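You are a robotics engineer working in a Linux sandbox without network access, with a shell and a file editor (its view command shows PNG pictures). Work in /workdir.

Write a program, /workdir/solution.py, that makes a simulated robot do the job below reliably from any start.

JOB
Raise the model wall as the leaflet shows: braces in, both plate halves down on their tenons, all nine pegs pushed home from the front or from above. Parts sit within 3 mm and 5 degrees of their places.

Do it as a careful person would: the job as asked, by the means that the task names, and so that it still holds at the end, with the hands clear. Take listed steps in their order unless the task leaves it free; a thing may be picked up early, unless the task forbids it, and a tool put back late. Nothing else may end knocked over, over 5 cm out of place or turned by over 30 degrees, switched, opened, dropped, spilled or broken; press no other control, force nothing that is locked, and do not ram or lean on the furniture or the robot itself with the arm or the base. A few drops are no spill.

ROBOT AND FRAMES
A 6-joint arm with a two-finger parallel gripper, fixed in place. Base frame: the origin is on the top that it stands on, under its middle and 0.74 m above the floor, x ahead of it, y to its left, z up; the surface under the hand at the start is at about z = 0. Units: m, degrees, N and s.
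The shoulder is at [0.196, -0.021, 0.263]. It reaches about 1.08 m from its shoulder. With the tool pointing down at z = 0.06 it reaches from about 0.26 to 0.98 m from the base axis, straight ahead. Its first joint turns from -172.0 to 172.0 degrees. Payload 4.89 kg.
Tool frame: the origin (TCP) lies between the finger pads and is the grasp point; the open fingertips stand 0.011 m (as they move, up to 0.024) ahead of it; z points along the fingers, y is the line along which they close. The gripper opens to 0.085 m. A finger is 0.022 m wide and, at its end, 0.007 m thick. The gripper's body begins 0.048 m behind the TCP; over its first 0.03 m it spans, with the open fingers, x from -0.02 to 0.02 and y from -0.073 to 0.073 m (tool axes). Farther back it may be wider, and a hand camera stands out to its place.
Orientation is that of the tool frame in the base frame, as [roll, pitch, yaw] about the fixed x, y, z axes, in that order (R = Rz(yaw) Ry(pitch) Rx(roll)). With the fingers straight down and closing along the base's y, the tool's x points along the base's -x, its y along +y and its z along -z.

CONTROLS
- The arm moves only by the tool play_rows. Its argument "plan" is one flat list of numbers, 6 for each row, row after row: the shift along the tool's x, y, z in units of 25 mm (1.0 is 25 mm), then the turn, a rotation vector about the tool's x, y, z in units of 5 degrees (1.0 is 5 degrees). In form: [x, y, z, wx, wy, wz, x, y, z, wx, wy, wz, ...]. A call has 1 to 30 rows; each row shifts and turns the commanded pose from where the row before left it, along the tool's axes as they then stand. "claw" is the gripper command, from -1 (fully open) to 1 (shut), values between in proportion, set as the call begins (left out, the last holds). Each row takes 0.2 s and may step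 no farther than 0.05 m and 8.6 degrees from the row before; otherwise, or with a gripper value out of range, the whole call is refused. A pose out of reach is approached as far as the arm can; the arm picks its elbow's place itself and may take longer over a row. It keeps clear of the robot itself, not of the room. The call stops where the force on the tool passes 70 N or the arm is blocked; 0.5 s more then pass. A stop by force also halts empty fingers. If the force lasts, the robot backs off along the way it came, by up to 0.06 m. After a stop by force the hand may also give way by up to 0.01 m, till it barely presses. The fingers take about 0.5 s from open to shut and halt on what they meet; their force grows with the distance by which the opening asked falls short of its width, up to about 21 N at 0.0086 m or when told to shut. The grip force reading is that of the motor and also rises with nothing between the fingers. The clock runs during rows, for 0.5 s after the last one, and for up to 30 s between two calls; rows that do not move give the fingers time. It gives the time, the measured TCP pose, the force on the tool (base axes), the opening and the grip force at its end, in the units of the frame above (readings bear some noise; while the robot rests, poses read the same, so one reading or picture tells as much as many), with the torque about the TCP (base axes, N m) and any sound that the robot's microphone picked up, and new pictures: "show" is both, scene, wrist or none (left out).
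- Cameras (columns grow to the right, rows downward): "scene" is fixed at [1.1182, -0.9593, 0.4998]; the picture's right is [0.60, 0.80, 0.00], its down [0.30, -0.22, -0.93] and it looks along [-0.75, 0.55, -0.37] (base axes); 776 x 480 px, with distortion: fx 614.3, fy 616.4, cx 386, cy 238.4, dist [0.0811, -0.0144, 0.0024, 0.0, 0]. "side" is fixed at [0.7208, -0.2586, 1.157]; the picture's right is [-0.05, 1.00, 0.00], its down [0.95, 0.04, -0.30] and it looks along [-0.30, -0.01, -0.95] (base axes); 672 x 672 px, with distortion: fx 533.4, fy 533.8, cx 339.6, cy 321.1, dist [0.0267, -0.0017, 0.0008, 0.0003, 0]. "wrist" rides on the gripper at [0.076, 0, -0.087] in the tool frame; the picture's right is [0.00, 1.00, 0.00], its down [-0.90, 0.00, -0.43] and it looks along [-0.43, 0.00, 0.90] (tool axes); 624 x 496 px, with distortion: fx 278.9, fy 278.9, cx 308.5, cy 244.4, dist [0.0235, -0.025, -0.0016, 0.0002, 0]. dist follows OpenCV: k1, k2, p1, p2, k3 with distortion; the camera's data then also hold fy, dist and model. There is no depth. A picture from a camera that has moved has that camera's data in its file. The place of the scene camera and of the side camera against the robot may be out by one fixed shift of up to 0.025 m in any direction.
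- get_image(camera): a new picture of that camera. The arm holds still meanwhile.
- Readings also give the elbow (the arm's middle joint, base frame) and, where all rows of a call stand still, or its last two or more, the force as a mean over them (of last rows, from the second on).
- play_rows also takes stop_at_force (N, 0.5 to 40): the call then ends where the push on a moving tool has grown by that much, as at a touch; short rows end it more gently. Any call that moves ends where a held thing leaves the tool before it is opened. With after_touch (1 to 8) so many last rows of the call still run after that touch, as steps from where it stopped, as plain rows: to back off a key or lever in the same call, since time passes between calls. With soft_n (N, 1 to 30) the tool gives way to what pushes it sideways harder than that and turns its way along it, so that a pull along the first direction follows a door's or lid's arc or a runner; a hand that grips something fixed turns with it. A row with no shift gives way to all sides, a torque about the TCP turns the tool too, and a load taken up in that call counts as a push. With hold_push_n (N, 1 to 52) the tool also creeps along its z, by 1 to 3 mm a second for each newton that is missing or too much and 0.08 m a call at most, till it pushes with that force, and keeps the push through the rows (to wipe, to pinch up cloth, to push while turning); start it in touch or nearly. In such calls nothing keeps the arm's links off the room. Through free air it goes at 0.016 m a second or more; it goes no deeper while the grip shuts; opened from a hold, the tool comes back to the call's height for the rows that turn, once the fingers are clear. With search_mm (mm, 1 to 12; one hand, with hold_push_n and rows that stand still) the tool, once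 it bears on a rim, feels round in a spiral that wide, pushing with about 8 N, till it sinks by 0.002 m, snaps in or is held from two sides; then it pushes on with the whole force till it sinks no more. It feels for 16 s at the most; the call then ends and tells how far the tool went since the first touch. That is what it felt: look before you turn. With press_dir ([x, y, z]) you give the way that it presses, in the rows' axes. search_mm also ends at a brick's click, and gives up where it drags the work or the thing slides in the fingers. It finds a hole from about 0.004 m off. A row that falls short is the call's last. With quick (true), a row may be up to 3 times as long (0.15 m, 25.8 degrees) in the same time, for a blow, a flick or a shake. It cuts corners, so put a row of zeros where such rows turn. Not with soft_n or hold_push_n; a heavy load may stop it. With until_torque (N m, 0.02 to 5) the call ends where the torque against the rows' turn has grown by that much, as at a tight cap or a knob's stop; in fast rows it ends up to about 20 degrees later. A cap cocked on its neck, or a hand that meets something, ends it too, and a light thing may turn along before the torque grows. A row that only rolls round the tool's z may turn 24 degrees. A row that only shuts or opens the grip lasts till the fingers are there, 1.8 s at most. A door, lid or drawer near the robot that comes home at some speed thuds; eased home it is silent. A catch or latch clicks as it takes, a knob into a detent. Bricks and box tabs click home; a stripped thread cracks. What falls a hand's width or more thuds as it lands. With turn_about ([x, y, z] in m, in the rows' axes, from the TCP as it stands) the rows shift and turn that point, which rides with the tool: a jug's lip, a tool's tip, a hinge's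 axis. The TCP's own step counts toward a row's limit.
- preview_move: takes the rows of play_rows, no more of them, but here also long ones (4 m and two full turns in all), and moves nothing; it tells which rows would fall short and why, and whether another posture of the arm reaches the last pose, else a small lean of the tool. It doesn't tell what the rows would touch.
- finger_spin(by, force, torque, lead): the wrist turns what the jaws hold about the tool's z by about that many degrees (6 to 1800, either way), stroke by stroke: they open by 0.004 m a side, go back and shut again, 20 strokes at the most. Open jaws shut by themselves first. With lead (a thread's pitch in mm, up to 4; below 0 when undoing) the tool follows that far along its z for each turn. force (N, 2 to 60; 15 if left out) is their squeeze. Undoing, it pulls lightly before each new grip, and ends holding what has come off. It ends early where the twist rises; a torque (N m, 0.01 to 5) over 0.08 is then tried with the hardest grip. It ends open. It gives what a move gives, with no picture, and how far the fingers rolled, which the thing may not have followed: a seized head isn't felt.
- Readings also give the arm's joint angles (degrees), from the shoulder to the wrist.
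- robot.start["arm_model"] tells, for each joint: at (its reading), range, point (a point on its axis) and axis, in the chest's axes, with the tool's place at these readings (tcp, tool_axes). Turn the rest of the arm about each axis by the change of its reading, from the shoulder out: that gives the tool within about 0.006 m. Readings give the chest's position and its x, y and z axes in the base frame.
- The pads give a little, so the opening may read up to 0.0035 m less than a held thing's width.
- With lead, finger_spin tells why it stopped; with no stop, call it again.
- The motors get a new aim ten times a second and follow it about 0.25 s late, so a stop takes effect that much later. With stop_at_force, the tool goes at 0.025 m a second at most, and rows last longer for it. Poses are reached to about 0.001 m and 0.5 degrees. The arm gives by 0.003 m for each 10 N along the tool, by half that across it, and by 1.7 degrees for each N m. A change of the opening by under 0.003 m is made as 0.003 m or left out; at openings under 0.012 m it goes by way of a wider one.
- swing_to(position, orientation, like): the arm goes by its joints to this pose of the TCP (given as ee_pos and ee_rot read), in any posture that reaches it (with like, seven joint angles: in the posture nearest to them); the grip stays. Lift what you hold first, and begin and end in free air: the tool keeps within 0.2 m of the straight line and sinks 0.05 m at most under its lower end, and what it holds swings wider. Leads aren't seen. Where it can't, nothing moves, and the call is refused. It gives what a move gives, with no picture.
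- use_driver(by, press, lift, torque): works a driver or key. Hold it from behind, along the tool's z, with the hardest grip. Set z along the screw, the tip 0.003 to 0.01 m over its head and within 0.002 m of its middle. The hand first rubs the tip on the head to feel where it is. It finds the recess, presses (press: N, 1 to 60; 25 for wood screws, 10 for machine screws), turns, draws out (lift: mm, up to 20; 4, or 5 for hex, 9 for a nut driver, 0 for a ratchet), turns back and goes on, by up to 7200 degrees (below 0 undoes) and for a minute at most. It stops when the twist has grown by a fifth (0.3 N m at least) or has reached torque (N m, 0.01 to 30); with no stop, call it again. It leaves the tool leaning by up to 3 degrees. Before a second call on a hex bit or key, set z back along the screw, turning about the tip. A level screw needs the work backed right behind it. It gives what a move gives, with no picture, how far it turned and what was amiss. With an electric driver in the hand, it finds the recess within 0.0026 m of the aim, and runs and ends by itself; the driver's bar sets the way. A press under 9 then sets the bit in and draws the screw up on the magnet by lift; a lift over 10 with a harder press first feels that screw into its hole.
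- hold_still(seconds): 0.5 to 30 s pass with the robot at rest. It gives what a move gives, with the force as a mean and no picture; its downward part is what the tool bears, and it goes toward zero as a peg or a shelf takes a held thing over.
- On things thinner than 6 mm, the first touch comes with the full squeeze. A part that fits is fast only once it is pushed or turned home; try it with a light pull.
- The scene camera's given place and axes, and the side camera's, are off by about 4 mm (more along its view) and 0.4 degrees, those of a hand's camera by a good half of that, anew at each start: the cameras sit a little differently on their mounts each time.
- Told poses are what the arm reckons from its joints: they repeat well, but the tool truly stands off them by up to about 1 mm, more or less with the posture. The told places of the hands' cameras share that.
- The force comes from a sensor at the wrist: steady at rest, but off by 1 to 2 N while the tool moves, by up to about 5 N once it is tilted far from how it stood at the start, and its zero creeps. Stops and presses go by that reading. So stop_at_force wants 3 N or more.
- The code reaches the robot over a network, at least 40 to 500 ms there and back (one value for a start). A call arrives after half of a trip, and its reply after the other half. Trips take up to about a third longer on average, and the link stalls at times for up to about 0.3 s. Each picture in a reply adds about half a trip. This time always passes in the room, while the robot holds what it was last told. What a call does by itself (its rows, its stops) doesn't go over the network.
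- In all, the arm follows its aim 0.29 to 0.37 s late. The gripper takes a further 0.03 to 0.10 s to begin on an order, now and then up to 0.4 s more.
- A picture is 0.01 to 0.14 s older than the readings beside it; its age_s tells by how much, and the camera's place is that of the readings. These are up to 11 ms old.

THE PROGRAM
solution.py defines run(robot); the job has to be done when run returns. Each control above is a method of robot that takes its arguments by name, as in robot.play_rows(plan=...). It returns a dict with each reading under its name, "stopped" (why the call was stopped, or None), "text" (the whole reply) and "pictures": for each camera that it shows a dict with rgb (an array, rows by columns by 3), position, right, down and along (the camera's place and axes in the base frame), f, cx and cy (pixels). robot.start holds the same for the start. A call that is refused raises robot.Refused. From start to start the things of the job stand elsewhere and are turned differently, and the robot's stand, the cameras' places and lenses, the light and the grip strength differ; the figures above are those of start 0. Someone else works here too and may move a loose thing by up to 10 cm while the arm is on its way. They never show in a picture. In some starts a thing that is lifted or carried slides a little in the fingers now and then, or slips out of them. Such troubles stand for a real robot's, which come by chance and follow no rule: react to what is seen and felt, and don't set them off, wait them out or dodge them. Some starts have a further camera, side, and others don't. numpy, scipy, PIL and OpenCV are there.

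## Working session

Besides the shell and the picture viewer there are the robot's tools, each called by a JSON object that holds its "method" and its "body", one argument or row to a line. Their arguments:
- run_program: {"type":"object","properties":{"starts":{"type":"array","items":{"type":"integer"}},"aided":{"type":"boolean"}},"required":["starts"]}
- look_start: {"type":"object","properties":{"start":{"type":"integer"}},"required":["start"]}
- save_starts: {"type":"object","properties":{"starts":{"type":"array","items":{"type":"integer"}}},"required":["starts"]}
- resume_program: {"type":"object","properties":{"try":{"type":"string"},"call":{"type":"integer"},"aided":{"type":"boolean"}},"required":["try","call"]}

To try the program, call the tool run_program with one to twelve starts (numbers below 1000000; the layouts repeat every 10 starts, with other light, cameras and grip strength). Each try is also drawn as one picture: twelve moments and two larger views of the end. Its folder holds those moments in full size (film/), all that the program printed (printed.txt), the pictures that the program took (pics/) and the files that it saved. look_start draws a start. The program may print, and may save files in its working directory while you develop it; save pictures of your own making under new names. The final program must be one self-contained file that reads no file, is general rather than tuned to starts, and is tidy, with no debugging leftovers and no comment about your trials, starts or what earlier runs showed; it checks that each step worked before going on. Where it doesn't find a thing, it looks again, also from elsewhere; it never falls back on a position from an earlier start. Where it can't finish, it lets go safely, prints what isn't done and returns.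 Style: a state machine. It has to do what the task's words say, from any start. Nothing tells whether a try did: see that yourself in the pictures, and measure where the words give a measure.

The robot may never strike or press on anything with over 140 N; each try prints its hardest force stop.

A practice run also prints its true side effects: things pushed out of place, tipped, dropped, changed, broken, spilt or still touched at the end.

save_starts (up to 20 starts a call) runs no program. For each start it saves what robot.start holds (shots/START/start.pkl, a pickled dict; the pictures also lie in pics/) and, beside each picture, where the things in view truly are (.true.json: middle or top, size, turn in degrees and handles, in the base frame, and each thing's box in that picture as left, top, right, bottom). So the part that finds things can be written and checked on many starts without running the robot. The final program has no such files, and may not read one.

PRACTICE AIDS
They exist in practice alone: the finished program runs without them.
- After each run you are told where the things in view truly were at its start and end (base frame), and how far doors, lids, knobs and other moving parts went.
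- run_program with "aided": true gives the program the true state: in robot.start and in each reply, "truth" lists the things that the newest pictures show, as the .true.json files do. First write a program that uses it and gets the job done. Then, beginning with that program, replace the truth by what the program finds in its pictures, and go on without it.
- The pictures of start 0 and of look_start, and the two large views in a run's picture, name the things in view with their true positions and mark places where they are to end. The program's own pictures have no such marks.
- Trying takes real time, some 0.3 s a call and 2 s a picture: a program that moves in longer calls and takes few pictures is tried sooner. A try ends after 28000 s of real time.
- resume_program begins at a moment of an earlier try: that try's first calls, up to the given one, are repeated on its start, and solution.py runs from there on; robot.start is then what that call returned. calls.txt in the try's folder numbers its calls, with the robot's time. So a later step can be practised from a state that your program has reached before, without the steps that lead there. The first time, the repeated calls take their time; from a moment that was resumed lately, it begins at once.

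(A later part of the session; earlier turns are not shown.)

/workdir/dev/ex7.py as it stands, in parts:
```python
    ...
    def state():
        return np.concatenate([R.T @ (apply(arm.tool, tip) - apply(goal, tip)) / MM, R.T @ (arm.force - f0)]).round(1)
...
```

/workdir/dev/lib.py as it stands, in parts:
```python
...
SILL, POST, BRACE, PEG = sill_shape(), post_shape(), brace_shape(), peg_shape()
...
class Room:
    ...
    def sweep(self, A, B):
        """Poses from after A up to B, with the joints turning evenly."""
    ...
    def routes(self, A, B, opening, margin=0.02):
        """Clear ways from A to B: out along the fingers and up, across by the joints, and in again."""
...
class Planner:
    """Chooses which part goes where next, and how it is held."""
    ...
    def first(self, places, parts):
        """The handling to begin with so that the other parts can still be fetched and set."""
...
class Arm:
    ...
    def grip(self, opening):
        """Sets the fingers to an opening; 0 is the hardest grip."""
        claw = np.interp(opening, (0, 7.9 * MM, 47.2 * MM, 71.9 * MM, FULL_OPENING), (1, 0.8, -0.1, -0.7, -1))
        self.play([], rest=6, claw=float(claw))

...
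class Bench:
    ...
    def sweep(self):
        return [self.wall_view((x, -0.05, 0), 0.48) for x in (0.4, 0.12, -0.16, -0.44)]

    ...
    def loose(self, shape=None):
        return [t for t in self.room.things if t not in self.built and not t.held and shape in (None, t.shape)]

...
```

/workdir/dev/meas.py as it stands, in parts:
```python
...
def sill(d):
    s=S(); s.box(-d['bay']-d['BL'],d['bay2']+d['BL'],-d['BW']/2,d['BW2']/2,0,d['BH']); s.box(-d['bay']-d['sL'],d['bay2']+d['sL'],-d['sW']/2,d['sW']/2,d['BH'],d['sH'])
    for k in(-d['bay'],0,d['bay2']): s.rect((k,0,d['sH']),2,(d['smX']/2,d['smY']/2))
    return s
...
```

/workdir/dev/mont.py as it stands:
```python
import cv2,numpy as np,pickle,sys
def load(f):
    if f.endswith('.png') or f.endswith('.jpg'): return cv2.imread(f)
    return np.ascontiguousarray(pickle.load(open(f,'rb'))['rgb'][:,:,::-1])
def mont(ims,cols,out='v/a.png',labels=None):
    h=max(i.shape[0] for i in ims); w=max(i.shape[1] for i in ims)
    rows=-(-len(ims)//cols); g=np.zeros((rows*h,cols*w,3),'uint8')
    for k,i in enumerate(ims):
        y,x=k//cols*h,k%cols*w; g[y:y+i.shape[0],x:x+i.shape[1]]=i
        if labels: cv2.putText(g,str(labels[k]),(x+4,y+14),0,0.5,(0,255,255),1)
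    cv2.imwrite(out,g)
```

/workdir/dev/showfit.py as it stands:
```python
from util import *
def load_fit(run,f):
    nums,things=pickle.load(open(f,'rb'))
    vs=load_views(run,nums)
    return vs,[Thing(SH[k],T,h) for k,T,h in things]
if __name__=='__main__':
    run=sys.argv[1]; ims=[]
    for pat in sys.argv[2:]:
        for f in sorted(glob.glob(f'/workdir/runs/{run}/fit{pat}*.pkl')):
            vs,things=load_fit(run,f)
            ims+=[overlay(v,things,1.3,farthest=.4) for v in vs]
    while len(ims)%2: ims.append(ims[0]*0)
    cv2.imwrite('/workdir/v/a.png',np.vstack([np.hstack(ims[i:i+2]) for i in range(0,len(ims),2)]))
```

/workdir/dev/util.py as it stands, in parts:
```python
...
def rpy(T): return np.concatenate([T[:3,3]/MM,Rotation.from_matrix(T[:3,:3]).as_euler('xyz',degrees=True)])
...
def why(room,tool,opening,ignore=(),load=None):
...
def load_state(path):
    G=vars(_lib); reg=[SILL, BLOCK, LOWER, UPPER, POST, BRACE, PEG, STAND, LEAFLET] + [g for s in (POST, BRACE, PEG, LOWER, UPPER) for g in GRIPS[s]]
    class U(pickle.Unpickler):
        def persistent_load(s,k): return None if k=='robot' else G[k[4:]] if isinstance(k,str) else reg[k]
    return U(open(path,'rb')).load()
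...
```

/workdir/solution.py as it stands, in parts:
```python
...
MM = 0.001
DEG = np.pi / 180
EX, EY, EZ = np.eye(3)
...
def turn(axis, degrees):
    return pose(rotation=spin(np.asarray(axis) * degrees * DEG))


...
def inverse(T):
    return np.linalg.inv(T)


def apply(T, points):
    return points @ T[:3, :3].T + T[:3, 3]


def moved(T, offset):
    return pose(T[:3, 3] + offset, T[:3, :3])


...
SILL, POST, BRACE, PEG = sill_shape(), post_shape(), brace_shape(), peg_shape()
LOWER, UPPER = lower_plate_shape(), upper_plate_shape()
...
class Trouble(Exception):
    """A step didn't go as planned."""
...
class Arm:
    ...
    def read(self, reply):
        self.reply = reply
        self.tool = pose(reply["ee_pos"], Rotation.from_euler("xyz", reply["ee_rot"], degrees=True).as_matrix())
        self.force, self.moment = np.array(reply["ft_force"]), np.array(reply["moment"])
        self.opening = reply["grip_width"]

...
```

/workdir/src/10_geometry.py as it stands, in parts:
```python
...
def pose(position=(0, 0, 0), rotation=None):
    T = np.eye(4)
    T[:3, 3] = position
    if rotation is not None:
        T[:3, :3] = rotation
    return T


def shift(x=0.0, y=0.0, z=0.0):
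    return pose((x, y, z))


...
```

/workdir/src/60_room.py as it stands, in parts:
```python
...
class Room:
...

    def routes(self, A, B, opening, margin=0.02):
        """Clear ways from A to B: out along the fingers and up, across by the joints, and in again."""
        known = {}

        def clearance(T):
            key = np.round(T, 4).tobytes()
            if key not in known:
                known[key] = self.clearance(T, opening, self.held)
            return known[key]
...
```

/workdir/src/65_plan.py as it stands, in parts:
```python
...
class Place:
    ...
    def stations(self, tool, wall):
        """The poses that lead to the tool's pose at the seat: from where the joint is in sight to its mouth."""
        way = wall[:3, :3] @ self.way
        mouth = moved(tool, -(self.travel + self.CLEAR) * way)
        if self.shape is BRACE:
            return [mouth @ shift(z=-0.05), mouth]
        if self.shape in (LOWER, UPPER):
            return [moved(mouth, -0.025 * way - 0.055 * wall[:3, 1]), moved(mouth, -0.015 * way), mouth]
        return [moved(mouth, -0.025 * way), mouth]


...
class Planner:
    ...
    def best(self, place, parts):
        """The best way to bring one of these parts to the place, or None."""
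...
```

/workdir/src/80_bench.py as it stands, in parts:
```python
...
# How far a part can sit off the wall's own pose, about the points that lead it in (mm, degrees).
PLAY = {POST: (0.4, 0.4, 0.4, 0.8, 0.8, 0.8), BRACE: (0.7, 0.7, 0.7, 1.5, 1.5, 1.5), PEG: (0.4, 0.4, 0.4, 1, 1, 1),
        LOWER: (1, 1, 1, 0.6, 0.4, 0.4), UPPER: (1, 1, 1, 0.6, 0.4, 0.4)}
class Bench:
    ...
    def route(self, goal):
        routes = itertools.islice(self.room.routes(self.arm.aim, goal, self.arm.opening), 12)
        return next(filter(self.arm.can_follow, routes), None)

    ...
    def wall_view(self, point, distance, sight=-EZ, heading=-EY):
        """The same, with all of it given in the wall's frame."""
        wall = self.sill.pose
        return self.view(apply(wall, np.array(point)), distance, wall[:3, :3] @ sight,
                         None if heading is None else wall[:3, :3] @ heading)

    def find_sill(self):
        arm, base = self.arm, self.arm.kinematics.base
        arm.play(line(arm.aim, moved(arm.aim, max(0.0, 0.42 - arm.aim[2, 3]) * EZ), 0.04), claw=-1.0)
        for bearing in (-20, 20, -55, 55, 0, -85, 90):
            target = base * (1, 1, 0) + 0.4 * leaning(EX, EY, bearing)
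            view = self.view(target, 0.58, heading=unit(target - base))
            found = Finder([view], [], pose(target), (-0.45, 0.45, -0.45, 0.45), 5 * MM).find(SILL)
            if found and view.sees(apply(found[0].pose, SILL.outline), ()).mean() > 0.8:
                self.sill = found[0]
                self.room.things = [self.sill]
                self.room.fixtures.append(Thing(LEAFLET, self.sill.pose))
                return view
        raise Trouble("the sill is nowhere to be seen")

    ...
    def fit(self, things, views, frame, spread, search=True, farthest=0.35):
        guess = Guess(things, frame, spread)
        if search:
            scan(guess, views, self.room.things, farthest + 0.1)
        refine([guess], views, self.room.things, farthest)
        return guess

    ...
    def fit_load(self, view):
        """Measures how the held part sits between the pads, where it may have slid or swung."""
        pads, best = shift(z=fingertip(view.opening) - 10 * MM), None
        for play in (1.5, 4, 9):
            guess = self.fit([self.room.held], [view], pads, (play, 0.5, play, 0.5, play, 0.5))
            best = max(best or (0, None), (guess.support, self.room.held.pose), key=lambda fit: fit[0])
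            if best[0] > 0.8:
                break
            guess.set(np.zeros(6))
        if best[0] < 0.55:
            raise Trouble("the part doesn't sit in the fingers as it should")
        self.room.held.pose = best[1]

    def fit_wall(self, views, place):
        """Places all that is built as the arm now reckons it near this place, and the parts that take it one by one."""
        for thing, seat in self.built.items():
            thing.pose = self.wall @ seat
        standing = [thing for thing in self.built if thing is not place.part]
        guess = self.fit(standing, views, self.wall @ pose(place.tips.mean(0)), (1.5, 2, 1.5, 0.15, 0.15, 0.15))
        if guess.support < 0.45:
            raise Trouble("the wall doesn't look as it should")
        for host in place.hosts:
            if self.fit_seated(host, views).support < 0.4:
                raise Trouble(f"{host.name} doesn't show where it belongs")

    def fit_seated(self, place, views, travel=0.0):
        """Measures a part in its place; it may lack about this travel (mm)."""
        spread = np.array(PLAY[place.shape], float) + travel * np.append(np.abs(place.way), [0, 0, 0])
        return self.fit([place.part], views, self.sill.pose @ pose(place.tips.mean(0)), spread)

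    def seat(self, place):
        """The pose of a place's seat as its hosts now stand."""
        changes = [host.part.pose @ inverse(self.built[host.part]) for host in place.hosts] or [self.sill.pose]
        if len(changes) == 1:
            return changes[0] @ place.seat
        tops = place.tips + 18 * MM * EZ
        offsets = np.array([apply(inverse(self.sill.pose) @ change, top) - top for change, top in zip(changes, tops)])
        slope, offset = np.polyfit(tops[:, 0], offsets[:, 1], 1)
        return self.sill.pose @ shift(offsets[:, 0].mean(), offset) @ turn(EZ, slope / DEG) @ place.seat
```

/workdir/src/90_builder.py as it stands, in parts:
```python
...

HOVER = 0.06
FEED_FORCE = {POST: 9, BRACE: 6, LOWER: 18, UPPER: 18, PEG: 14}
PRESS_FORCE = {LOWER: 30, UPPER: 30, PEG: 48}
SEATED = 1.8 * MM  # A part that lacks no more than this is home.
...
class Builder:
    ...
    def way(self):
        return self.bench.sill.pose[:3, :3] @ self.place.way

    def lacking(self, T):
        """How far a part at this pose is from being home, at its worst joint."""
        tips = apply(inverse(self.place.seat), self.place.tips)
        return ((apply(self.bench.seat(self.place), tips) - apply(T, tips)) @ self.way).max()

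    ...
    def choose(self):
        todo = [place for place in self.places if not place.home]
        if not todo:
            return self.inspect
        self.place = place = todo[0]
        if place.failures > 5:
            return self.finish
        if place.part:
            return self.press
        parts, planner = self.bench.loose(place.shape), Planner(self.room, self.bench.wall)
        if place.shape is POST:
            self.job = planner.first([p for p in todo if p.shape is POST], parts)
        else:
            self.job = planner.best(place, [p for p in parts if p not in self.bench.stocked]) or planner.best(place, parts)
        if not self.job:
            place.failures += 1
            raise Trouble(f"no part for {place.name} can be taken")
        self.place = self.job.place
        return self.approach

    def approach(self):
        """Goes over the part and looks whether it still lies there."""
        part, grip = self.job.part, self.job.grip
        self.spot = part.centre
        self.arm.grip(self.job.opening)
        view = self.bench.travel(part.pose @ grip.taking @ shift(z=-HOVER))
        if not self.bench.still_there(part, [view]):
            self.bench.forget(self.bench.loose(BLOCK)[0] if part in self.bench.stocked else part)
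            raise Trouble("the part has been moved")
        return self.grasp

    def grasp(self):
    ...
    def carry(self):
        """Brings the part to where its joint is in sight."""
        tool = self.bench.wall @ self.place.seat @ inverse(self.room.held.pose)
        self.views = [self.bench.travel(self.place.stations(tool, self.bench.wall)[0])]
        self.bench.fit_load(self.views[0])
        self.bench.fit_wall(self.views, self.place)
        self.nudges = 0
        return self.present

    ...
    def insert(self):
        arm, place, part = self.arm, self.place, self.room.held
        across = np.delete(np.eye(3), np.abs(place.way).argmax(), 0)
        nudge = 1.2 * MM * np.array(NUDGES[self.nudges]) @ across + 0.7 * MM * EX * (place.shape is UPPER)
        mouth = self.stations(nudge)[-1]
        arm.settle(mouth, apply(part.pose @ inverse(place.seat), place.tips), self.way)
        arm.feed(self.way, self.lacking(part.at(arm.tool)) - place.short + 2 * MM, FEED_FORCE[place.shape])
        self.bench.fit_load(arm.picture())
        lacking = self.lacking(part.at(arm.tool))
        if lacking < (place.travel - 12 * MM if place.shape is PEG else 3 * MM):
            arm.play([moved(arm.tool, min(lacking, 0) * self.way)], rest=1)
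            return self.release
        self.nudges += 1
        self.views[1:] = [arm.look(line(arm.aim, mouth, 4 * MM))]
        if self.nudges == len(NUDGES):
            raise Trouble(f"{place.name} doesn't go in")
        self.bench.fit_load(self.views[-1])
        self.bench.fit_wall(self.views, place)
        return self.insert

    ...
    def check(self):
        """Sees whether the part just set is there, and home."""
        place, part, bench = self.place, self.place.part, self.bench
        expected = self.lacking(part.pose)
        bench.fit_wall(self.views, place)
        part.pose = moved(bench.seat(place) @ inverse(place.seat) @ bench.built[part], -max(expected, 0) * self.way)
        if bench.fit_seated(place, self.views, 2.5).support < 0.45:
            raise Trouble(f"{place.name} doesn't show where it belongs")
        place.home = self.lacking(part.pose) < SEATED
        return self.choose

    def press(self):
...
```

```bash
cd /workdir && head -60 runs/023_start21/printed.txt | cut -c1-220; echo ------; grep -v "^    fit .* held\|^approach\|^grasp\|^lift\|^choose\|^release" runs/023_start24/printed.txt | head -110 | cut -c1-200
```

```text
survey [] call 0 t 0
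    fit peg v[6, 7, 8, 9] [ 0.   0.7 -0.3 -0.1  0.1 -0.1] s0.74 n134 
    fit peg v[6, 7, 8, 9] [-0.   0.4 -0.4  0.  -0.2 -0.1] s0.79 n134 
    fit peg v[6, 7, 8, 9] [ 0.1  0.4 -0.6 -0.1  0.  -0.2] s0.69 n129 
    fit peg v[6, 7, 8, 9] [ 0.1  0.6 -0.6  0.   0.2 -0.1] s0.78 n134 
    fit peg v[6, 7, 8, 9] [ 0.1  0.5 -0.8 -0.1  0.1 -0.1] s0.71 n129 
    fit peg v[6, 7, 8, 9] [ 0.2  0.1 -0.6  0.1  0.1  0. ] s0.76 n125 
    fit peg v[6, 7, 8, 9] [-0.2  0.5 -0.7 -0.1  0.3 -0. ] s0.67 n201 
    fit peg v[6, 7, 8, 9] [-0.1  0.5 -0.6  0.   0.3  0.2] s0.68 n194 
    fit peg v[6, 7, 8, 9] [ 0.3  0.5 -0.8 -0.1 -0.   0.1] s0.67 n194 
choose [] call 21 t 46
approach [the right post] call 21 t 46
    fit post v[10] [ 0.3  0.4 -0.2 -0.1  0.1  0.1] s0.94 n282 
grasp [the right post] call 24 t 72
    width 44.1 cost 0.5
lift [the right post] call 26 t 78
    fit post held v[11] [-0.   0.4  0.2 -0.2 -0.1  0. ] s0.84 n148 
carry [the right post] call 28 t 81
    fit post held v[12] [-0.1  0.1  0.1 -0.2  0.  -0.2] s0.98 n148 
    fit wall v[12] [ 1.8  0.7 -1.1 -0.1  0.2 -0. ] s0.88 n220 
present [the right post] call 30 t 88
    fit post held v[13] [-0.1 -0.   0.3  0.   0.2  0.1] s0.91 n148 
    fit wall v[12, 13] [0.9 0.9 0.1 0.2 0.3 0. ] s0.82 n415 
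insert [the right post] call 31 t 90
    feed 31.3 | 29.5:0,0,6 29.5:2,1,15
    fit post held v[14] [ 0.  -0.  -0.5  0.1 -0.4  0.1] s0.99 n118 
    lacking 0.2
release [the right post] call 51 t 118
check [the right post] call 53 t 123
    fit wall v[15] [0.4 1.  0.3 0.2 0.1 0.1] s0.86 n207 
    fit post v[15] [ 0.9  0.1 -0.6 -0.2  0.3  0.2] s0.83 n230 [ 1.1  0.2 -0.4 -0.2  0.3  0.2]
    lacking -0.4
choose [the right post] call 53 t 123
approach [the left post] call 53 t 123
    fit post v[16] [ 0.4  0.3 -0.5  0.1  0.   0. ] s0.96 n282 
grasp [the left post] call 56 t 131
    width 44.1 cost 1.0
lift [the left post] call 58 t 138
    fit post held v[17] [ 0.   0.4  0.2  0.  -0.3  0.2] s0.87 n148 
carry [the left post] call 60 t 142
   ! 62 t: 144.8 | ee_pos: [0.4731, -0.439, 0.1358] | ee_rot: [-144.5, -27.8, -146.0] | ft_force: [0.2, 0.6, -0.1] | moment: [-0.03, 0.03, -0.04] | grip_width: 0.0 | gripper_force: 21.9 | joint angles: [-49.2, 34.7, 0.0,
Setback in carry: the part slipped out of the fingers
recover [the left post] call 62 t 145
search [the left post] call 62 t 145
    fit post v[18] [ 0.6  0.   1.  -0.2  0.2  0. ] s0.88 n347 
    fit lower v[18] [ 0.2  0.3 -0.5 -0.3 -0.1  0. ] s0.78 n516 
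    fit upper v[18] [ 0.6  1.   0.5  0.1 -0.2  0.1] s0.87 n383 
choose [the left post] call 64 t 150
approach [the left post] call 64 t 150
Setback in approach: no clear route
recover [the left post] call 65 t 155
search [the left post] call 65 t 155
    fit post v[19] [-0.1 -0.1  0.2 -0.1  0.   0. ] s0.97 n296 
    fit brace v[19] [ 0.4 -0.1  1.3 -0.1 -0.  -0.2] s0.82 n225 
    fit lower v[19] [ 0.6  0.3  1.2  0.  -0.1  0.1] s0.75 n449 
    fit post v[19] [-0.1  0.2  0.5  0.1 -0.2  0.1] s0.87 n348 
choose [the left post] call 67 t 158
approach [the left post] call 67 t 158
Setback in approach: no clear route
recover [the left post] call 68 t 161
------
survey [] call 0 t 0
    fit peg v[6, 7, 8, 9] [-0.3 -0.5 -0.8 -0.1 -0.  -0.1] s0.77 n138 
    fit peg v[6, 7, 8, 9] [-0.2 -0.6 -0.5  0.1 -0.3 -0.2] s0.80 n135 
    fit peg v[6, 7, 8, 9] [-0.4 -0.5 -0.1 -0.  -0.3 -0.2] s0.87 n171 
    fit peg v[6, 7, 8, 9] [-0.6 -0.3 -1.   0.  -0.3 -0.1] s0.77 n130 
    fit peg v[6, 7, 8, 9] [-0.4 -0.5 -0.6 -0.1 -0.2 -0.3] s0.86 n132 
    fit peg v[6, 7, 8, 9] [ 0.1 -0.5  0.2  0.1  0.1 -0. ] s0.86 n166 
    fit peg v[6, 7, 8, 9] [-0.  -0.3 -0.5 -0.2  0.1 -0.1] s0.76 n134 
    fit peg v[6, 7, 8, 9] [ 0.2 -0.5  0.1 -0.   0.3 -0.1] s0.84 n162 
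    fit peg v[6, 7, 8, 9] [ 0.  -0.7  0.4  0.1  0.3 -0.1] s0.80 n166 
    fit post v[10] [-0.5  0.2 -0.3  0.1  0.1  0. ] s0.96 n288 
    width 43.9 cost 0.6
carry [the left post] call 28 t 70
    fit wall v[12] [-0.8 -0.4 -0.3 -0.3  0.  -0.1] s0.95 n226 
present [the left post] call 30 t 76
    fit wall v[12, 13] [-0.9 -0.4 -0.3 -0.3 -0.  -0. ] s0.92 n426 
insert [the left post] call 31 t 79
    feed 30.8 | 28.2:0,0,3 28.3:1,1,10
    lacking 1.2
check [the left post] call 51 t 102
    fit wall v[15] [-0.5 -0.6 -0.2 -0.3  0.  -0.1] s0.88 n209 
    fit post v[15] [-0.  -0.1 -0.3  0.2 -0.   0.5] s0.82 n253 [ 0.  -0.1  0.8  0.2  0.   0.5]
    lacking 0.8
    fit post v[16] [-0.3  0.1 -0.2  0.2  0.1 -0. ] s0.96 n289 
    width 43.9 cost 2.0
carry [the middle post] call 58 t 120
    fit wall v[18] [-0.4 -0.5  0.3 -0.1 -0.1 -0.1] s0.95 n275 
present [the middle post] call 61 t 129
    fit wall v[18, 19] [-0.3 -0.5  0.4 -0.  -0.1 -0.1] s0.91 n486 
insert [the middle post] call 62 t 131
    feed 30.9 | 28.5:-1,-1,8 28.8:-1,-2,15
    lacking 0.5
check [the middle post] call 84 t 158
    fit wall v[21] [ 0.  -0.5  0.5 -0.   0.  -0.1] s0.94 n286 
    fit post v[21] [-0.2  0.3 -0.1 -0.1  0.1  0.5] s0.83 n250 [-0.1  0.4  0.4 -0.1  0.1  0.5]
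    lacking 0.4
    fit post v[22] [-0.3 -0.1  0.2  0.1  0.   0. ] s0.93 n288 
    width 43.9 cost 0.5
carry [the right post] call 92 t 177
    fit wall v[24] [ 1.3  0.2 -0.4 -0.2 -0.  -0.1] s0.97 n223 
present [the right post] call 94 t 182
    fit wall v[24, 25] [0.2 0.4 0.7 0.1 0.1 0.1] s0.93 n419 
insert [the right post] call 95 t 185
    feed 31.4 | 29.8:1,1,6 29.9:2,2,11
    lacking -0.2
check [the right post] call 113 t 206
    fit wall v[27] [ 0.1  0.7  0.6  0.1 -0.1  0.1] s0.96 n211 
    fit post v[27] [ 0.2 -0.5  0.  -0.1  0.   0. ] s0.83 n252 [ 0.2 -0.4  0.  -0.1  0.   0. ]
    lacking 0.0
    fit brace v[28] [ 0.2  0.1  0.5 -0.  -0.1 -0.2] s0.91 n251 
    width 21.1 cost 0.7
carry [brace 1] call 121 t 226
    fit wall v[30] [-0.3  0.2  0.6  0.1  0.   0.1] s0.91 n552 
    fit post v[30] [-0.  -0.   0.2 -0.1 -0.1  0.4] s0.97 n189 [ 0.   0.   0.2 -0.1 -0.1  0.4]
present [brace 1] call 124 t 236
    fit wall v[30, 31] [-0.4  0.2  0.6  0.1  0.   0.1] s0.89 n877 
    fit post v[30, 31] [-0.1  0.   0.  -0.  -0.   0.4] s0.94 n342 [-0.1  0.   0.   0.   0.   0.4]
insert [brace 1] call 125 t 240
    feed 24.0 | 23.7:3,-2,4
    lacking -2.1
check [brace 1] call 148 t 267
    fit wall v[33] [0.2 0.1 0.8 0.1 0.1 0.2] s0.89 n517 
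    fit post v[33] [ 0.1 -0.   0.2 -0.1 -0.  -0.1] s0.95 n201 [ 0.1  0.   0.2 -0.1  0.  -0.1]
    fit brace v[33] [ 0.6 -0.8  0.1 -1.   1.2 -0.5] s0.99 n156 [ 1.4 -0.6 -0.8 -1.1  1.2 -0.6]
    lacking 0.8
    fit brace v[34] [ 0.4 -0.6  0.6 -0.1 -0.1  0. ] s0.86 n251 
    width 21.1 cost 0.7
carry [brace 2] call 156 t 289
    fit wall v[36] [ 0.5  0.4  0.3 -0.1 -0.1 -0. ] s0.58 n768 
    fit post v[36] [-0.3  0.2  0.   0.1  0.1  1.8] s0.88 n227 [-0.3  0.2  0.   0.1  0.1  1.8]
present [brace 2] call 159 t 298
    fit wall v[36, 37] [ 0.5  0.3  0.3 -0.1 -0.1 -0. ] s0.56 n1327 
    fit post v[36, 37] [-0.6 -0.2  0.   0.   0.1  0.3] s0.84 n368 [-0.6 -0.2  0.   0.   0.1  0.3]
insert [brace 2] call 160 t 301
    feed 23.8 | 23.8:-2,-1,2
    lacking -2.3
check [brace 2] call 175 t 319
    fit wall v[39] [ 0.5  0.1  0.4 -0.1 -0.1 -0. ] s0.61 n777 
    fit post v[39] [0.1 0.2 0.  0.  0.  1.9] s0.87 n275 [0.1 0.1 0.  0.  0.  1.9]
    fit brace v[39] [-0.2  1.3 -0.5 -2.3 -1.1 -1.2] s0.72 n191 [-0.7  2.  -1.4 -2.3 -1.1  0.7]
    lacking 0.2
    fit brace v[40] [ 0.2  0.1  0.8  0.  -0.1 -0.2] s0.95 n251 
    width 21.1 cost 0.9
carry [brace 3] call 182 t 337
    fit wall v[42] [ 0.2  1.1  0.2  0.3 -0.2 -0.2] s0.65 n711 
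    fit post v[42] [-0.4 -0.7  0.6  0.1  0.1  0.8] s0.86 n191 [-0.3 -0.7  0.6  0.1  0.1  0.8]
present [brace 3] call 185 t 346
    fit wall v[42, 43] [ 0.2  0.4  0.3  0.2 -0.1 -0. ] s0.63 n1088 
    fit post v[42, 43] [-0.3 -0.3  0.3 -0.1  0.1  0.4] s0.83 n333 [-0.2 -0.3  0.3 -0.1  0.1  0.4]
insert [brace 3] call 186 t 350
    feed 24.2 | 23.4:2,1,2 24.1:2,1,2
    lacking -3.3
check [brace 3] call 203 t 370
    fit wall v[45] [ 0.5  1.   0.1  0.3 -0.1 -0.2] s0.61 n699 
    fit post v[45] [ 0.2  0.1  0.7  0.1 -0.1 -0.2] s0.81 n203 [ 0.2  0.1  0.7  0.1 -0.1 -0.2]
    fit brace v[45] [ 1.1  0.4  0.7 -1.6  1.6 -0.2] s0.98 n157 [ 2.   0.8  0.1 -1.5  1.5 -0.4]
    lacking 1.1
    fit brace v[46] [ 0.2  0.3  0.3 -0.   0.  -0. ] s0.89 n251 
    width 21.1 cost 1.0
carry [brace 4] call 211 t 390
    fit wall v[48] [ 0.9  0.6  0.4 -0.1 -0.1  0.1] s0.62 n704 
    fit post v[48] [-0.4 -0.3  0.1  0.1 -0.1  0.8] s0.92 n224 [-0.4 -0.3  0.1  0.1 -0.1  0.8]
present [brace 4] call 213 t 396
    fit wall v[48, 49] [ 0.8  0.2  0.4  0.  -0.3 -0.1] s0.59 n1155 
    fit post v[48, 49] [-1.2 -0.8  0.  -0.1  0.2  0.1] s0.90 n373 [-1.1 -0.8  0.  -0.1  0.2  0.1]
insert [brace 4] call 214 t 399
    feed 23.4 | 23.0:-2,0,2
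    lacking -1.4
check [brace 4] call 231 t 419
    fit wall v[51] [ 0.7  0.   0.4  0.  -0.1 -0.1] s0.61 n770 
```

```bash
cd /workdir && export OMP_NUM_THREADS=1 && python3 dev/showfit.py 023_start24 054 051
```

```text
(no output)
```

View /workdir/v/a.png

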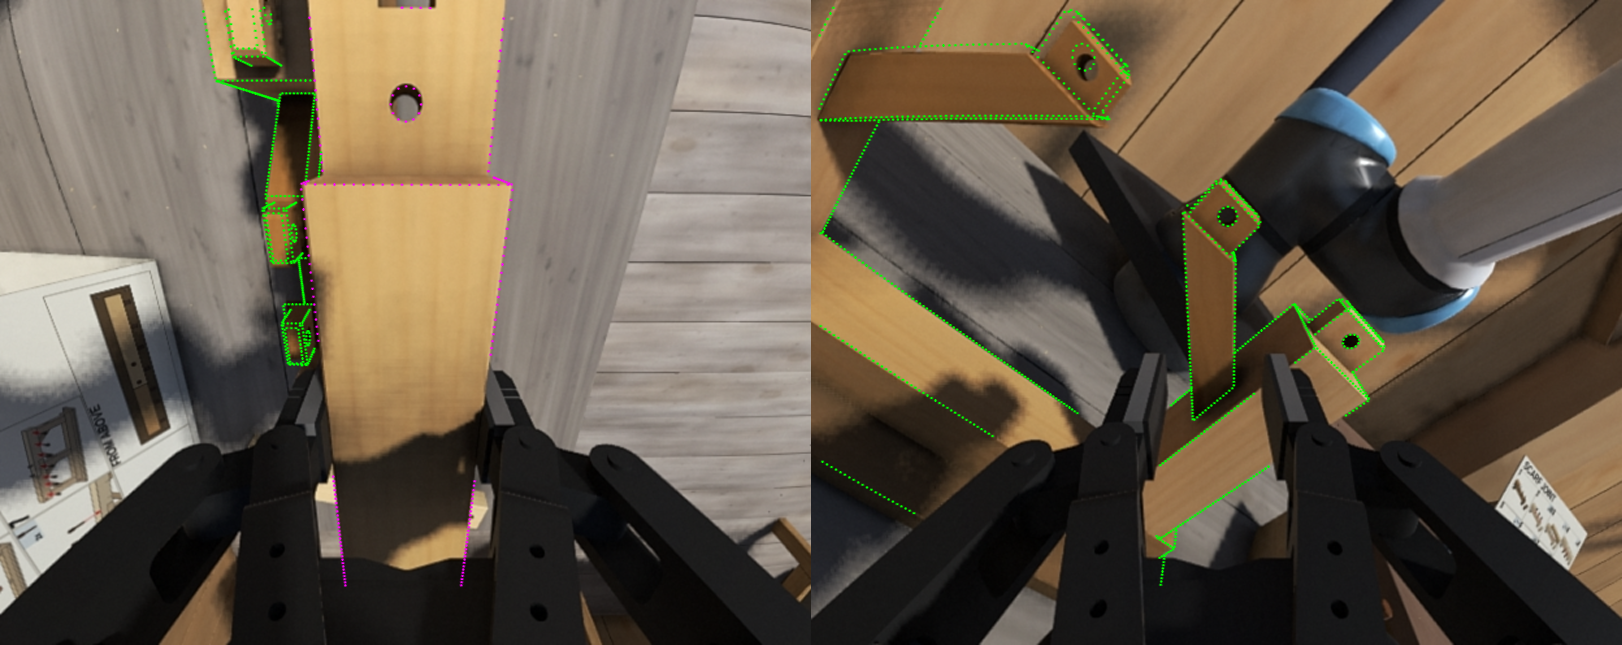

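```bash
cd /workdir && export OMP_NUM_THREADS=1 OPENBLAS_NUM_THREADS=1 && cat > dev/t19.py <<'E'
from util import *
b=load_state('runs/023_start21/state0064.pkl'); room=b.room; arm=b.arm
todo=[p for p in b.places if not p.home]
pl=Planner(room,b.bench.wall); job=pl.first([p for p in todo if p.shape is POST],b.bench.loose(POST))
for t in b.bench.loose(POST): print(rpy(t.pose))
goal=job.part.pose@job.grip.taking@shift(z=-.06)
print(job.place.name,job.cost,job.opening,rpy(goal),why(room,goal,job.opening),why(room,arm.aim,job.opening))
t0=time.time(); print(len(list(itertools.islice(room.routes(arm.aim,goal,job.opening),3))),time.time()-t0)
for T in room.sweep(arm.aim,goal): print(why(room,T,job.opening))
E
python3 dev/t19.py; sed -n 62,70p runs/023_start21/calls.txt
```

```text
[ 431.463 -467.77    21.79   153.637   89.695 -122.892]
[ 494.178 -502.475   20.376 -126.654   89.838  -36.462]
the left post 6.509920981674018 0.053 [ 453.927 -272.498   70.692  179.727  -60.273  -96.291] ([-27, 51, 131, 214, 144, -127], np.float64(11.3), [(np.float64(11.3), 'arm-post'), (17.0, 'self')]) ([-58, 31, 69, 89, 92, -11], 40.0, [(17.0, 'self'), (40.0, 'hand-block')])
0 0.3325629234313965
([-57, 32, 72, 95, 95, -16], 40.0, [(17.0, 'self'), (40.0, 'hand-block')])
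([-55, 33, 75, 101, 97, -22], 40.0, [(17.0, 'self'), (40.0, 'hand-block')])
([-54, 34, 78, 107, 100, -27], 40.0, [(17.0, 'self'), (40.0, 'hand-block')])
([-52, 35, 81, 113, 102, -33], 40.0, [(17.0, 'self'), (40.0, 'hand-block')])
([-51, 36, 84, 119, 105, -38], 40.0, [(17.0, 'self'), (40.0, 'hand-block')])
([-49, 37, 87, 125, 107, -44], 40.0, [(17.0, 'self'), (40.0, 'hand-block')])
([-48, 38, 90, 131, 110, -50], 40.0, [(17.0, 'self'), (40.0, 'hand-block')])
([-46, 39, 93, 137, 112, -55], 40.0, [(17.0, 'self'), (40.0, 'hand-block')])
([-45, 40, 96, 142, 115, -61], 40.0, [(17.0, 'self'), (40.0, 'hand-block')])
([-43, 41, 99, 148, 117, -66], np.float64(30.6), [(17.0, 'self'), (np.float64(30.6), 'hand-post')])
([-42, 42, 102, 154, 120, -72], np.float64(14.9), [(np.float64(14.9), 'hand-post'), (17.0, 'self')])
([-41, 42, 105, 160, 122, -77], np.float64(7.0), [(np.float64(7.0), 'hand-post'), (17.0, 'self')])
([-39, 43, 108, 166, 125, -83], np.float64(0.9), [(np.float64(0.9), 'hand-post'), (17.0, 'self')])
([-38, 44, 110, 172, 127, -88], np.float64(-5.3), [(np.float64(-5.3), 'hand-post'), (17.0, 'self')])
([-36, 45, 113, 178, 130, -94], np.float64(-9.2), [(np.float64(-9.2), 'hand-post'), (17.0, 'self')])
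([-35, 46, 116, 184, 132, -100], np.float64(-5.7), [(np.float64(-5.7), 'hand-post'), (np.float64(12.8), 'hand-post')])
([-33, 47, 119, 190, 134, -105], np.float64(0.4), [(np.float64(0.4), 'hand-post'), (np.float64(4.2), 'hand-post')])
([-32, 48, 122, 196, 137, -111], np.float64(-3.2), [(np.float64(-3.2), 'hand-post'), (np.float64(11.4), 'hand-post')])
([-30, 49, 125, 202, 139, -116], np.float64(-2.1), [(np.float64(-2.1), 'hand-post'), (17.0, 'self')])
([-29, 50, 128, 208, 142, -122], np.float64(10.1), [(np.float64(10.1), 'hand-post'), (17.0, 'self')])
([-27, 51, 131, 214, 144, -127], np.float64(11.3), [(np.float64(11.3), 'arm-post'), (17.0, 'self')])
62 144.8 s play_rows
63 145.4 s preview_move
64 149.8 s play_rows
65 155.1 s play_rows
66 155.8 s preview_move
67 157.7 s play_rows
68 161.3 s play_rows
69 162.1 s preview_move
70 163.7 s play_rows
```

```bash
cd /workdir && export OMP_NUM_THREADS=1 OPENBLAS_NUM_THREADS=1 && python3 - <<'E'
s=open('src/80_bench.py').read()
a=s.index('    def fit_wall(self, views, place):')
s=s[:a]+'''    def fit_wall(self, views, place):
        """Places all that is built as the arm now reckons it near this place."""
        for thing, seat in self.built.items():
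            thing.pose = self.wall @ seat
        standing = [thing for thing in self.built if thing is not place.part]
        guess = self.fit(standing, views, self.wall @ pose(place.tips.mean(0)), (1.5, 2, 1.5, 0.15, 0.15, 0.15))
        if guess.support < 0.4:
            raise Trouble("the wall doesn't look as it should")

    def fit_seated(self, place, views, travel=0.0):
        """Measures a part in its place, which it may lack about this travel (mm) of."""
        spread = np.array(PLAY[place.shape], float) + travel * np.append(np.abs(place.way), [0, 0, 0])
        if self.fit([place.part], views, self.sill.pose @ pose(place.tips.mean(0)), spread).support < 0.45:
            raise Trouble(f"{place.name} doesn't show where it belongs")

    def fit_joint(self, views, place):
        """The same for the wall and then for the one part that takes this place's part."""
        self.fit_wall(views, place)
        if len(place.hosts) == 1:
            self.fit_seated(place.hosts[0], views)

    def remember(self, part):
        self.built[part] = inverse(self.sill.pose) @ part.pose

    def seat(self, place):
        """The pose of a place's seat as its hosts now stand."""
        back = inverse(self.sill.pose)
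        points = place.tips + 18 * MM * EZ * (len(place.hosts) > 1)
        offsets = np.array([apply(back @ host.part.pose @ inverse(host.seat), point) - point
                            for host, point in zip(place.hosts, points)] or [np.zeros(3)])
        if len(offsets) == 1:
            return self.sill.pose @ pose(offsets[0]) @ place.seat
        slope, offset = np.polyfit(points[:, 0], offsets[:, 1], 1)
        middle = (offsets[:, 0].min() + offsets[:, 0].max()) / 2
        return self.sill.pose @ shift(middle, offset) @ turn(EZ, slope / DEG) @ place.seat
'''
s=s.replace("POST: (0.4, 0.4, 0.4, 0.8, 0.8, 0.8)","POST: (0.4, 0.4, 0.4, 0.8, 0.8, 0.3)")
s=s.replace('''        routes = itertools.islice(self.room.routes(self.arm.aim, goal, self.arm.opening), 12)
''','''        routes = (route for margin in (0.02, 0.008)
                  for route in itertools.islice(self.room.routes(self.arm.aim, goal, self.arm.opening, margin), 8))
''')
s=s.replace("            if best[0] > 0.8:","            if best[0] > 0.75:")
open('src/80_bench.py','w').write(s)
s=open('src/65_plan.py').read()
s=s.replace("0.055 * wall[:3, 1]","0.078 * wall[:3, 1]")
open('src/65_plan.py','w').write(s)
s=open('src/60_room.py').read()
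s=s.replace("def routes(self, A, B, opening, margin=0.02):","def routes(self, A, B, opening, margin):")
open('src/60_room.py','w').write(s)
s=open('src/90_builder.py').read()
s=s.replace("bench.fit_wall(self.views, ","bench.fit_joint(self.views, ")
s=s.replace('''        self.place = self.job.place
        return self.approach
''','''        self.place = self.job.place
        return self.sight_tenons if place.shape in PLATES else self.approach

    def sight_tenons(self):
        """Measures from above the tenons that the plate will hide."""
        bench, place = self.bench, self.place
        middle = place.tips.mean(0)
        views = [bench.wall_view(middle, 0.2, slant - EZ) for slant in (0.4 * EY, -0.1 * EY)]
        bench.fit_wall(views, place)
        for host in place.hosts:
            bench.fit_seated(host, views)
            bench.remember(host.part)
        return self.approach
''')
s=s.replace('''        part.pose = moved(bench.seat(place) @ inverse(place.seat) @ bench.built[part], -max(expected, 0) * self.way)
        if bench.fit_seated(place, self.views, 2.5).support < 0.45:
            raise Trouble(f"{place.name} doesn't show where it belongs")
        place.home = self.lacking(part.pose) < SEATED
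''','''        part.pose = moved(bench.seat(place) @ inverse(place.seat) @ bench.built[part], -max(expected, 0) * self.way)
        bench.fit_seated(place, self.views, 2.5)
        place.home = self.lacking(part.pose) < SEATED
        if place.home and place.shape is not POST:
            bench.remember(part)
''')
s=s.replace("place.short + 2 * MM, FEED_FORCE","place.short + 6 * MM * (place.shape is not PEG), FEED_FORCE")
s=s.replace('''HOVER = 0.06
''','''HOVER = 0.06
PLATES = (LOWER, UPPER)
''')
open('src/90_builder.py','w').write(s)
E
cat > dev/mk.sh <<'E'
#!/bin/bash
# dev/mk.sh [state.pkl] [extra.py]: traced build
cd /workdir; ./build.sh dev/hooks.py dev/trace.py $2
[ -n "$1" ] && echo "RESUME = '/workdir/$1'" >> solution.py
python3 -c "import solution"
E
chmod +x dev/mk.sh; dev/mk.sh runs/023_start24/state0231.pkl
```

```text
(no output)
```

{"method": "resume_program", "body": {
  "try": "runs/023_start24",
  "call": 231
}}

```text
start 24: the program ran to its end; ended at 482 s after 38 calls; force stops 0; side effects: none; picture: runs/024_start24/film.png
truly, at the start (base frame, m): model post middle [0.678, 0.052, 0.02], turned 139.0 degrees; model post middle [0.598, 0.002, 0.02], turned 138.0 degrees; model post middle [0.527, 0.225, 0.02], turned 155.0 degrees; knee brace middle [0.458, 0.126, 0.009], turned 133.0 degrees; knee brace middle [0.332, 0.291, 0.009], turned 152.0 degrees; knee brace middle [0.362, 0.365, 0.009], turned 129.0 degrees; knee brace middle [0.218, 0.462, 0.009], turned 98.0 degrees; lower plate half middle [0.687, -0.157, 0.024], turned 43.0 degrees; upper plate half middle [0.736, -0.27, 0.024], turned -150.0 degrees; headed peg middle [0.156, 0.322, 0.037], turned 107.0 degrees; headed peg middle [0.118, 0.31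, 0.037], turned 107.0 degrees; headed peg middle [0.08, 0.298, 0.037], turned 107.0 degrees; headed peg middle [0.144, 0.36, 0.037], turned 107.0 degrees; headed peg middle [0.106, 0.348, 0.037], turned 107.0 degrees; headed peg middle [0.068, 0.336, 0.037], turned 107.0 degrees; headed peg middle [0.132, 0.399, 0.037], turned 107.0 degrees
truly, at the end (base frame, m): model post middle [0.562, -0.109, 0.114], turned -45.0 degrees; model post middle [0.41, 0.042, 0.114], turned -45.0 degrees; model post middle [0.244, 0.209, 0.114], turned 135.0 degrees; knee brace middle [0.278, 0.176, 0.161], turned -45.0 degrees; knee brace middle [0.376, 0.076, 0.161], turned -45.0 degrees; knee brace middle [0.529, -0.075, 0.161], turned -45.0 degrees; knee brace middle [0.443, 0.009, 0.161], turned -45.0 degrees; lower plate half middle [0.48, -0.027, 0.212], turned 135.0 degrees; upper plate half middle [0.736, -0.27, 0.024], turned -150.0 degrees; headed peg middle [0.156, 0.322, 0.037], turned 107.0 degrees; headed peg middle [0.118, 0.31, 0.037], turned 107.0 degrees; headed peg middle [0.08, 0.298, 0.037], turned 107.0 degrees; headed peg middle [0.144, 0.36, 0.037], turned 107.0 degrees; headed peg middle [0.106, 0.348, 0.037], turned 107.0 degrees; headed peg middle [0.068, 0.336, 0.037], turned 107.0 degrees; headed peg middle [0.132, 0.399, 0.037], turned 107.0 degrees
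choose [brace 4] call 231 t 419
sight_tenons [the lower plate half] call 231 t 419
    fit wall v[0, 1] [ 0.8 -0.  -0.3 -0.   0.1  0.1] s0.65 n3111 
    fit post v[0, 1] [ 0.   0.1  0.2  0.  -0.1 -0.1] s0.79 n717 [ 0.   0.1  0.2  0.  -0.1 -0.1]
    fit brace v[0, 1] [ 0.2 -0.3  0.3  0.   1.5 -0.1] s0.70 n517 [ 1.  -0.4 -1.   0.   1.5 -0.1]
    fit brace v[0, 1] [-0.6 -0.3  0.7 -0.1 -1.6 -0.7] s0.82 n519 [-1.4  0.3 -0.7 -0.1 -1.6 -0.7]
    fit post v[0, 1] [ 0.7  0.1  0.   0.  -0.2 -0. ] s0.85 n696 [ 0.6  0.1  0.   0.  -0.2  0. ]
approach [the lower plate half] call 235 t 425
    fit lower v[2] [-0.5 -0.6  0.4  0.2 -0.2 -0.1] s0.99 n325 
grasp [the lower plate half] call 238 t 434
    width 43.9 cost 0.0
lift [the lower plate half] call 240 t 440
    fit lower held v[3] [0.2 0.3 0.1 0.1 0.3 0.2] s0.79 n180 
carry [the lower plate half] call 242 t 443
    fit lower held v[4] [-0.  -0.   0.1  0.2 -0.   0. ] s0.75 n180 
    fit wall v[4] [ 0.   0.2 -0.5 -0.1  0.1  0.1] s0.76 n780 
present [the lower plate half] call 244 t 449
    fit lower held v[5] [ 0.  -0.   0.1  0.   0.1  0. ] s0.76 n181 
    fit wall v[4, 5] [ 0.   0.2 -0.5 -0.1  0.1  0.1] s0.76 n780 
insert [the lower plate half] call 245 t 454
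    feed 30.8 | 23.8:-1,0,4 23.8:1,1,11 23.8:3,1,16 30.7:3,1,16
    fit lower held v[6] [ 0.  -0.  -6.7  0.   1.  -0.1] s0.73 n169 
    fit lower held v[6] [-0.   0.  -6.9  0.1  0.9 -0.1] s0.70 n166 
    fit lower held v[6] [-0.   0.  -6.9  0.1  0.9 -0.1] s0.71 n166 
    lacking 1.5
release [the lower plate half] call 267 t 478
check [the lower plate half] call 269 t 482
    fit wall v[7] [0. 0. 0. 0. 0. 0.] s0.00 n0 
Setback in check: the wall doesn't look as it should
    lacking 1.5
recover [the lower plate half] call 269 t 482
finish [the lower plate half] call 269 t 482
Not done: the lower plate half, the upper plate half, peg 1, peg 2, peg 3, peg 4, peg 5, peg 6, peg 7, peg 8, peg 9
```

```bash
cd /workdir && export OMP_NUM_THREADS=1 OPENBLAS_NUM_THREADS=1 && python3 - <<'E'
s=open('src/80_bench.py').read()
s=s.replace('''    def find_sill(self):''','''    def place_view(self, place, distance=0.2):
        """A picture across the way in, which shows how deep a part sits."""
        sight = 0.45 * EY - EZ if place.way[1] else EY - 0.45 * EZ
        return self.wall_view(apply(place.seat, place.shape.centre), distance, sight)

    def find_sill(self):''')
open('src/80_bench.py','w').write(s)
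s=open('src/90_builder.py').read()
s=s.replace("LOWER: 18, UPPER: 18, PEG: 14","LOWER: 9, UPPER: 9, PEG: 9")
s=s.replace('''        expected = self.lacking(part.pose)
        bench.fit_joint(self.views, place)
''','''        expected = self.lacking(part.pose)
        if place.shape in PLATES:
            self.views = [bench.place_view(place)]
        bench.fit_joint(self.views, place)
''')
s=s.replace("if place.home and place.shape is not POST:","if place.home and place.shape is BRACE:")
open('src/90_builder.py','w').write(s)
E
dev/mk.sh runs/023_start24/state0231.pkl
```

```text
(no output)
```

{"method": "resume_program", "body": {
  "try": "runs/023_start24",
  "call": 231
}}

```text
start 24: the program ran to its end; ended at 973 s after 337 calls; force stops 0; side effects: none; picture: runs/025_start24/film.png
truly, at the start (base frame, m): model post middle [0.678, 0.052, 0.02], turned 139.0 degrees; model post middle [0.598, 0.002, 0.02], turned 138.0 degrees; model post middle [0.527, 0.225, 0.02], turned 155.0 degrees; knee brace middle [0.458, 0.126, 0.009], turned 133.0 degrees; knee brace middle [0.332, 0.291, 0.009], turned 152.0 degrees; knee brace middle [0.362, 0.365, 0.009], turned 129.0 degrees; knee brace middle [0.218, 0.462, 0.009], turned 98.0 degrees; lower plate half middle [0.687, -0.157, 0.024], turned 43.0 degrees; upper plate half middle [0.736, -0.27, 0.024], turned -150.0 degrees; headed peg middle [0.156, 0.322, 0.037], turned 107.0 degrees; headed peg middle [0.118, 0.31, 0.037], turned 107.0 degrees; headed peg middle [0.08, 0.298, 0.037], turned 107.0 degrees; headed peg middle [0.144, 0.36, 0.037], turned 107.0 degrees; headed peg middle [0.106, 0.348, 0.037], turned 107.0 degrees; headed peg middle [0.068, 0.336, 0.037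], turned 107.0 degrees; headed peg middle [0.132, 0.399, 0.037], turned 107.0 degrees
truly, at the end (base frame, m): model post middle [0.562, -0.11, 0.114], turned -45.0 degrees; model post middle [0.41, 0.042, 0.114], turned -45.0 degrees; model post middle [0.244, 0.208, 0.114], turned 135.0 degrees; knee brace middle [0.278, 0.174, 0.161], turned -45.0 degrees; knee brace middle [0.376, 0.076, 0.161], turned -45.0 degrees; knee brace middle [0.529, -0.076, 0.161], turned -45.0 degrees; knee brace middle [0.444, 0.008, 0.161], turned -45.0 degrees; lower plate half middle [0.48, -0.027, 0.212], turned 135.0 degrees; upper plate half middle [0.333, 0.119, 0.212], turned 135.0 degrees; headed peg middle [0.156, 0.322, 0.037], turned 107.0 degrees; headed peg middle [0.118, 0.31, 0.037], turned 107.0 degrees; headed peg middle [0.08, 0.298, 0.037], turned 107.0 degrees; headed peg middle [0.569, -0.103, 0.198], turned 45.0 degrees; headed peg middle [0.512, -0.046, 0.198], turned 125.0 degrees; headed peg middle [0.555, 0.046, 0.005], turned 133.0 degrees; headed peg middle [0.434, 0.018, 0.223], turned -134.0 degrees
feed 32.9 | 16.8:2,0,0 24.1:0,0,0 29.2:1,-1,0 32.5:1,0,0
    fit peg held v[53] [-0.5 -0.   0.4  0.9  0.4  0.3] s0.83 n66 
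    lacking 14.1
release [peg 4] call 508 t 876
check [peg 4] call 510 t 881
    fit wall v[54] [-0.4 -0.   0.1  0.1  0.1  0.1] s0.78 n1428 
    fit lower v[54] [-0.3  1.7  0.3  0.1 -0.  -0.1] s0.88 n221 [-0.3  1.5  0.4  0.1  0.  -0.1]
    fit peg v[54] [ 0.1 -0.2 -0.4  0.2  1.1 -0. ] s0.77 n106 [ -0.2 -12.6  -0.2   0.2   1.1   0. ]
    lacking 14.3
choose [peg 4] call 510 t 881
press [peg 4] call 510 t 881
    feed 36.3 | 29.1:0,-2,0 30.3:1,-6,1 31.3:-1,-10,1 32.2:0,-15,2 32.9:0,-18,2 33.7:-1,-25,5 34.4:-1,-30,6 34.9:0,-34,6 35.4:0,-37,6 35.6:-2,-38,6 35.9:-2,-41,6
    lacking 14.3
check [peg 4] call 536 t 912
    fit wall v[56] [-0.2 -0.3 -0.1  0.2  0.1  0.1] s0.83 n1299 
    fit lower v[56] [-0.5  1.7  0.2 -0.1 -0.1  0.1] s0.92 n175 [-0.5  1.9  0.4 -0.1 -0.1  0.1]
    fit peg v[56] [ 0.3 -0.6 -0.   0.4 -0.7  0.6] s0.80 n102 [ 0.2  1.1 -0.2  0.4 -0.7  0.6]
    lacking 0.6
choose [peg 4] call 536 t 912
approach [peg 5] call 536 t 912
    fit block v[57] [-0.1 -0.2 -0.1 -0.1 -0.1  0. ] s0.85 n606 
grasp [peg 5] call 540 t 925
    width 12.9 cost 0.8
lift [peg 5] call 542 t 931
    fit peg held v[58] [-0.6  0.3  0.5 -0.3 -1.3  0. ] s0.80 n123 
carry [peg 5] call 544 t 934
    fit peg held v[59] [ 0.2  0.  -0.2  0.1 -0.1  0. ] s0.80 n122 
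    fit wall v[59] [-0.4 -0.1 -0.   0.1  0.  -0. ] s0.83 n1439 
    fit lower v[59] [ 0.4  0.6  0.1 -0.4  0.  -0.2] s0.77 n186 [ 0.4  0.2  0.1 -0.4  0.  -0.2]
present [peg 5] call 547 t 946
    fit peg held v[60] [ 0.6  0.  -0.7  0.  -0.7 -0.2] s0.87 n118 
    fit wall v[59, 60] [-0.3  0.  -0.1  0.1 -0.  -0.1] s0.79 n2798 
    fit lower v[59, 60] [ 0.2  0.8  0.3 -0.1  0.1 -0.1] s0.77 n361 [ 0.2  0.5  0.2 -0.1  0.1 -0.1]
insert [peg 5] call 548 t 949
    feed 33.0 | 11.9:-2,0,0 14.9:0,0,0 21.6:0,-1,0 26.4:1,-3,1 27.0:-1,-7,1 28.5:0,-12,3
    fit peg held v[61] [ 0.3  0.  -0.9  0.6  0.1  0.2] s0.88 n71 
    lacking 19.5
release [peg 5] call 566 t 968
check [peg 5] call 568 t 973
    fit wall v[62] [-0.3 -0.5 -0.1  0.2 -0.  -0. ] s0.79 n1514 
    fit lower v[62] [-0.3  0.   0.5 -0.2  0.2 -0.1] s0.73 n232 [-0.3 -0.1  0.1 -0.2  0.2 -0.1]
    fit peg v[62] [ 0.3  2.4  0.1  0.6 -1.6  3.1] s0.32 n102 [  3.5 -17.8  -0.2   0.6  -1.6   3.1]
Setback in check: peg 5 doesn't show where it belongs
    lacking 20.3
recover [peg 5] call 568 t 973
finish [peg 5] call 568 t 973
Not done: peg 5, peg 6, peg 7, peg 8, peg 9
```

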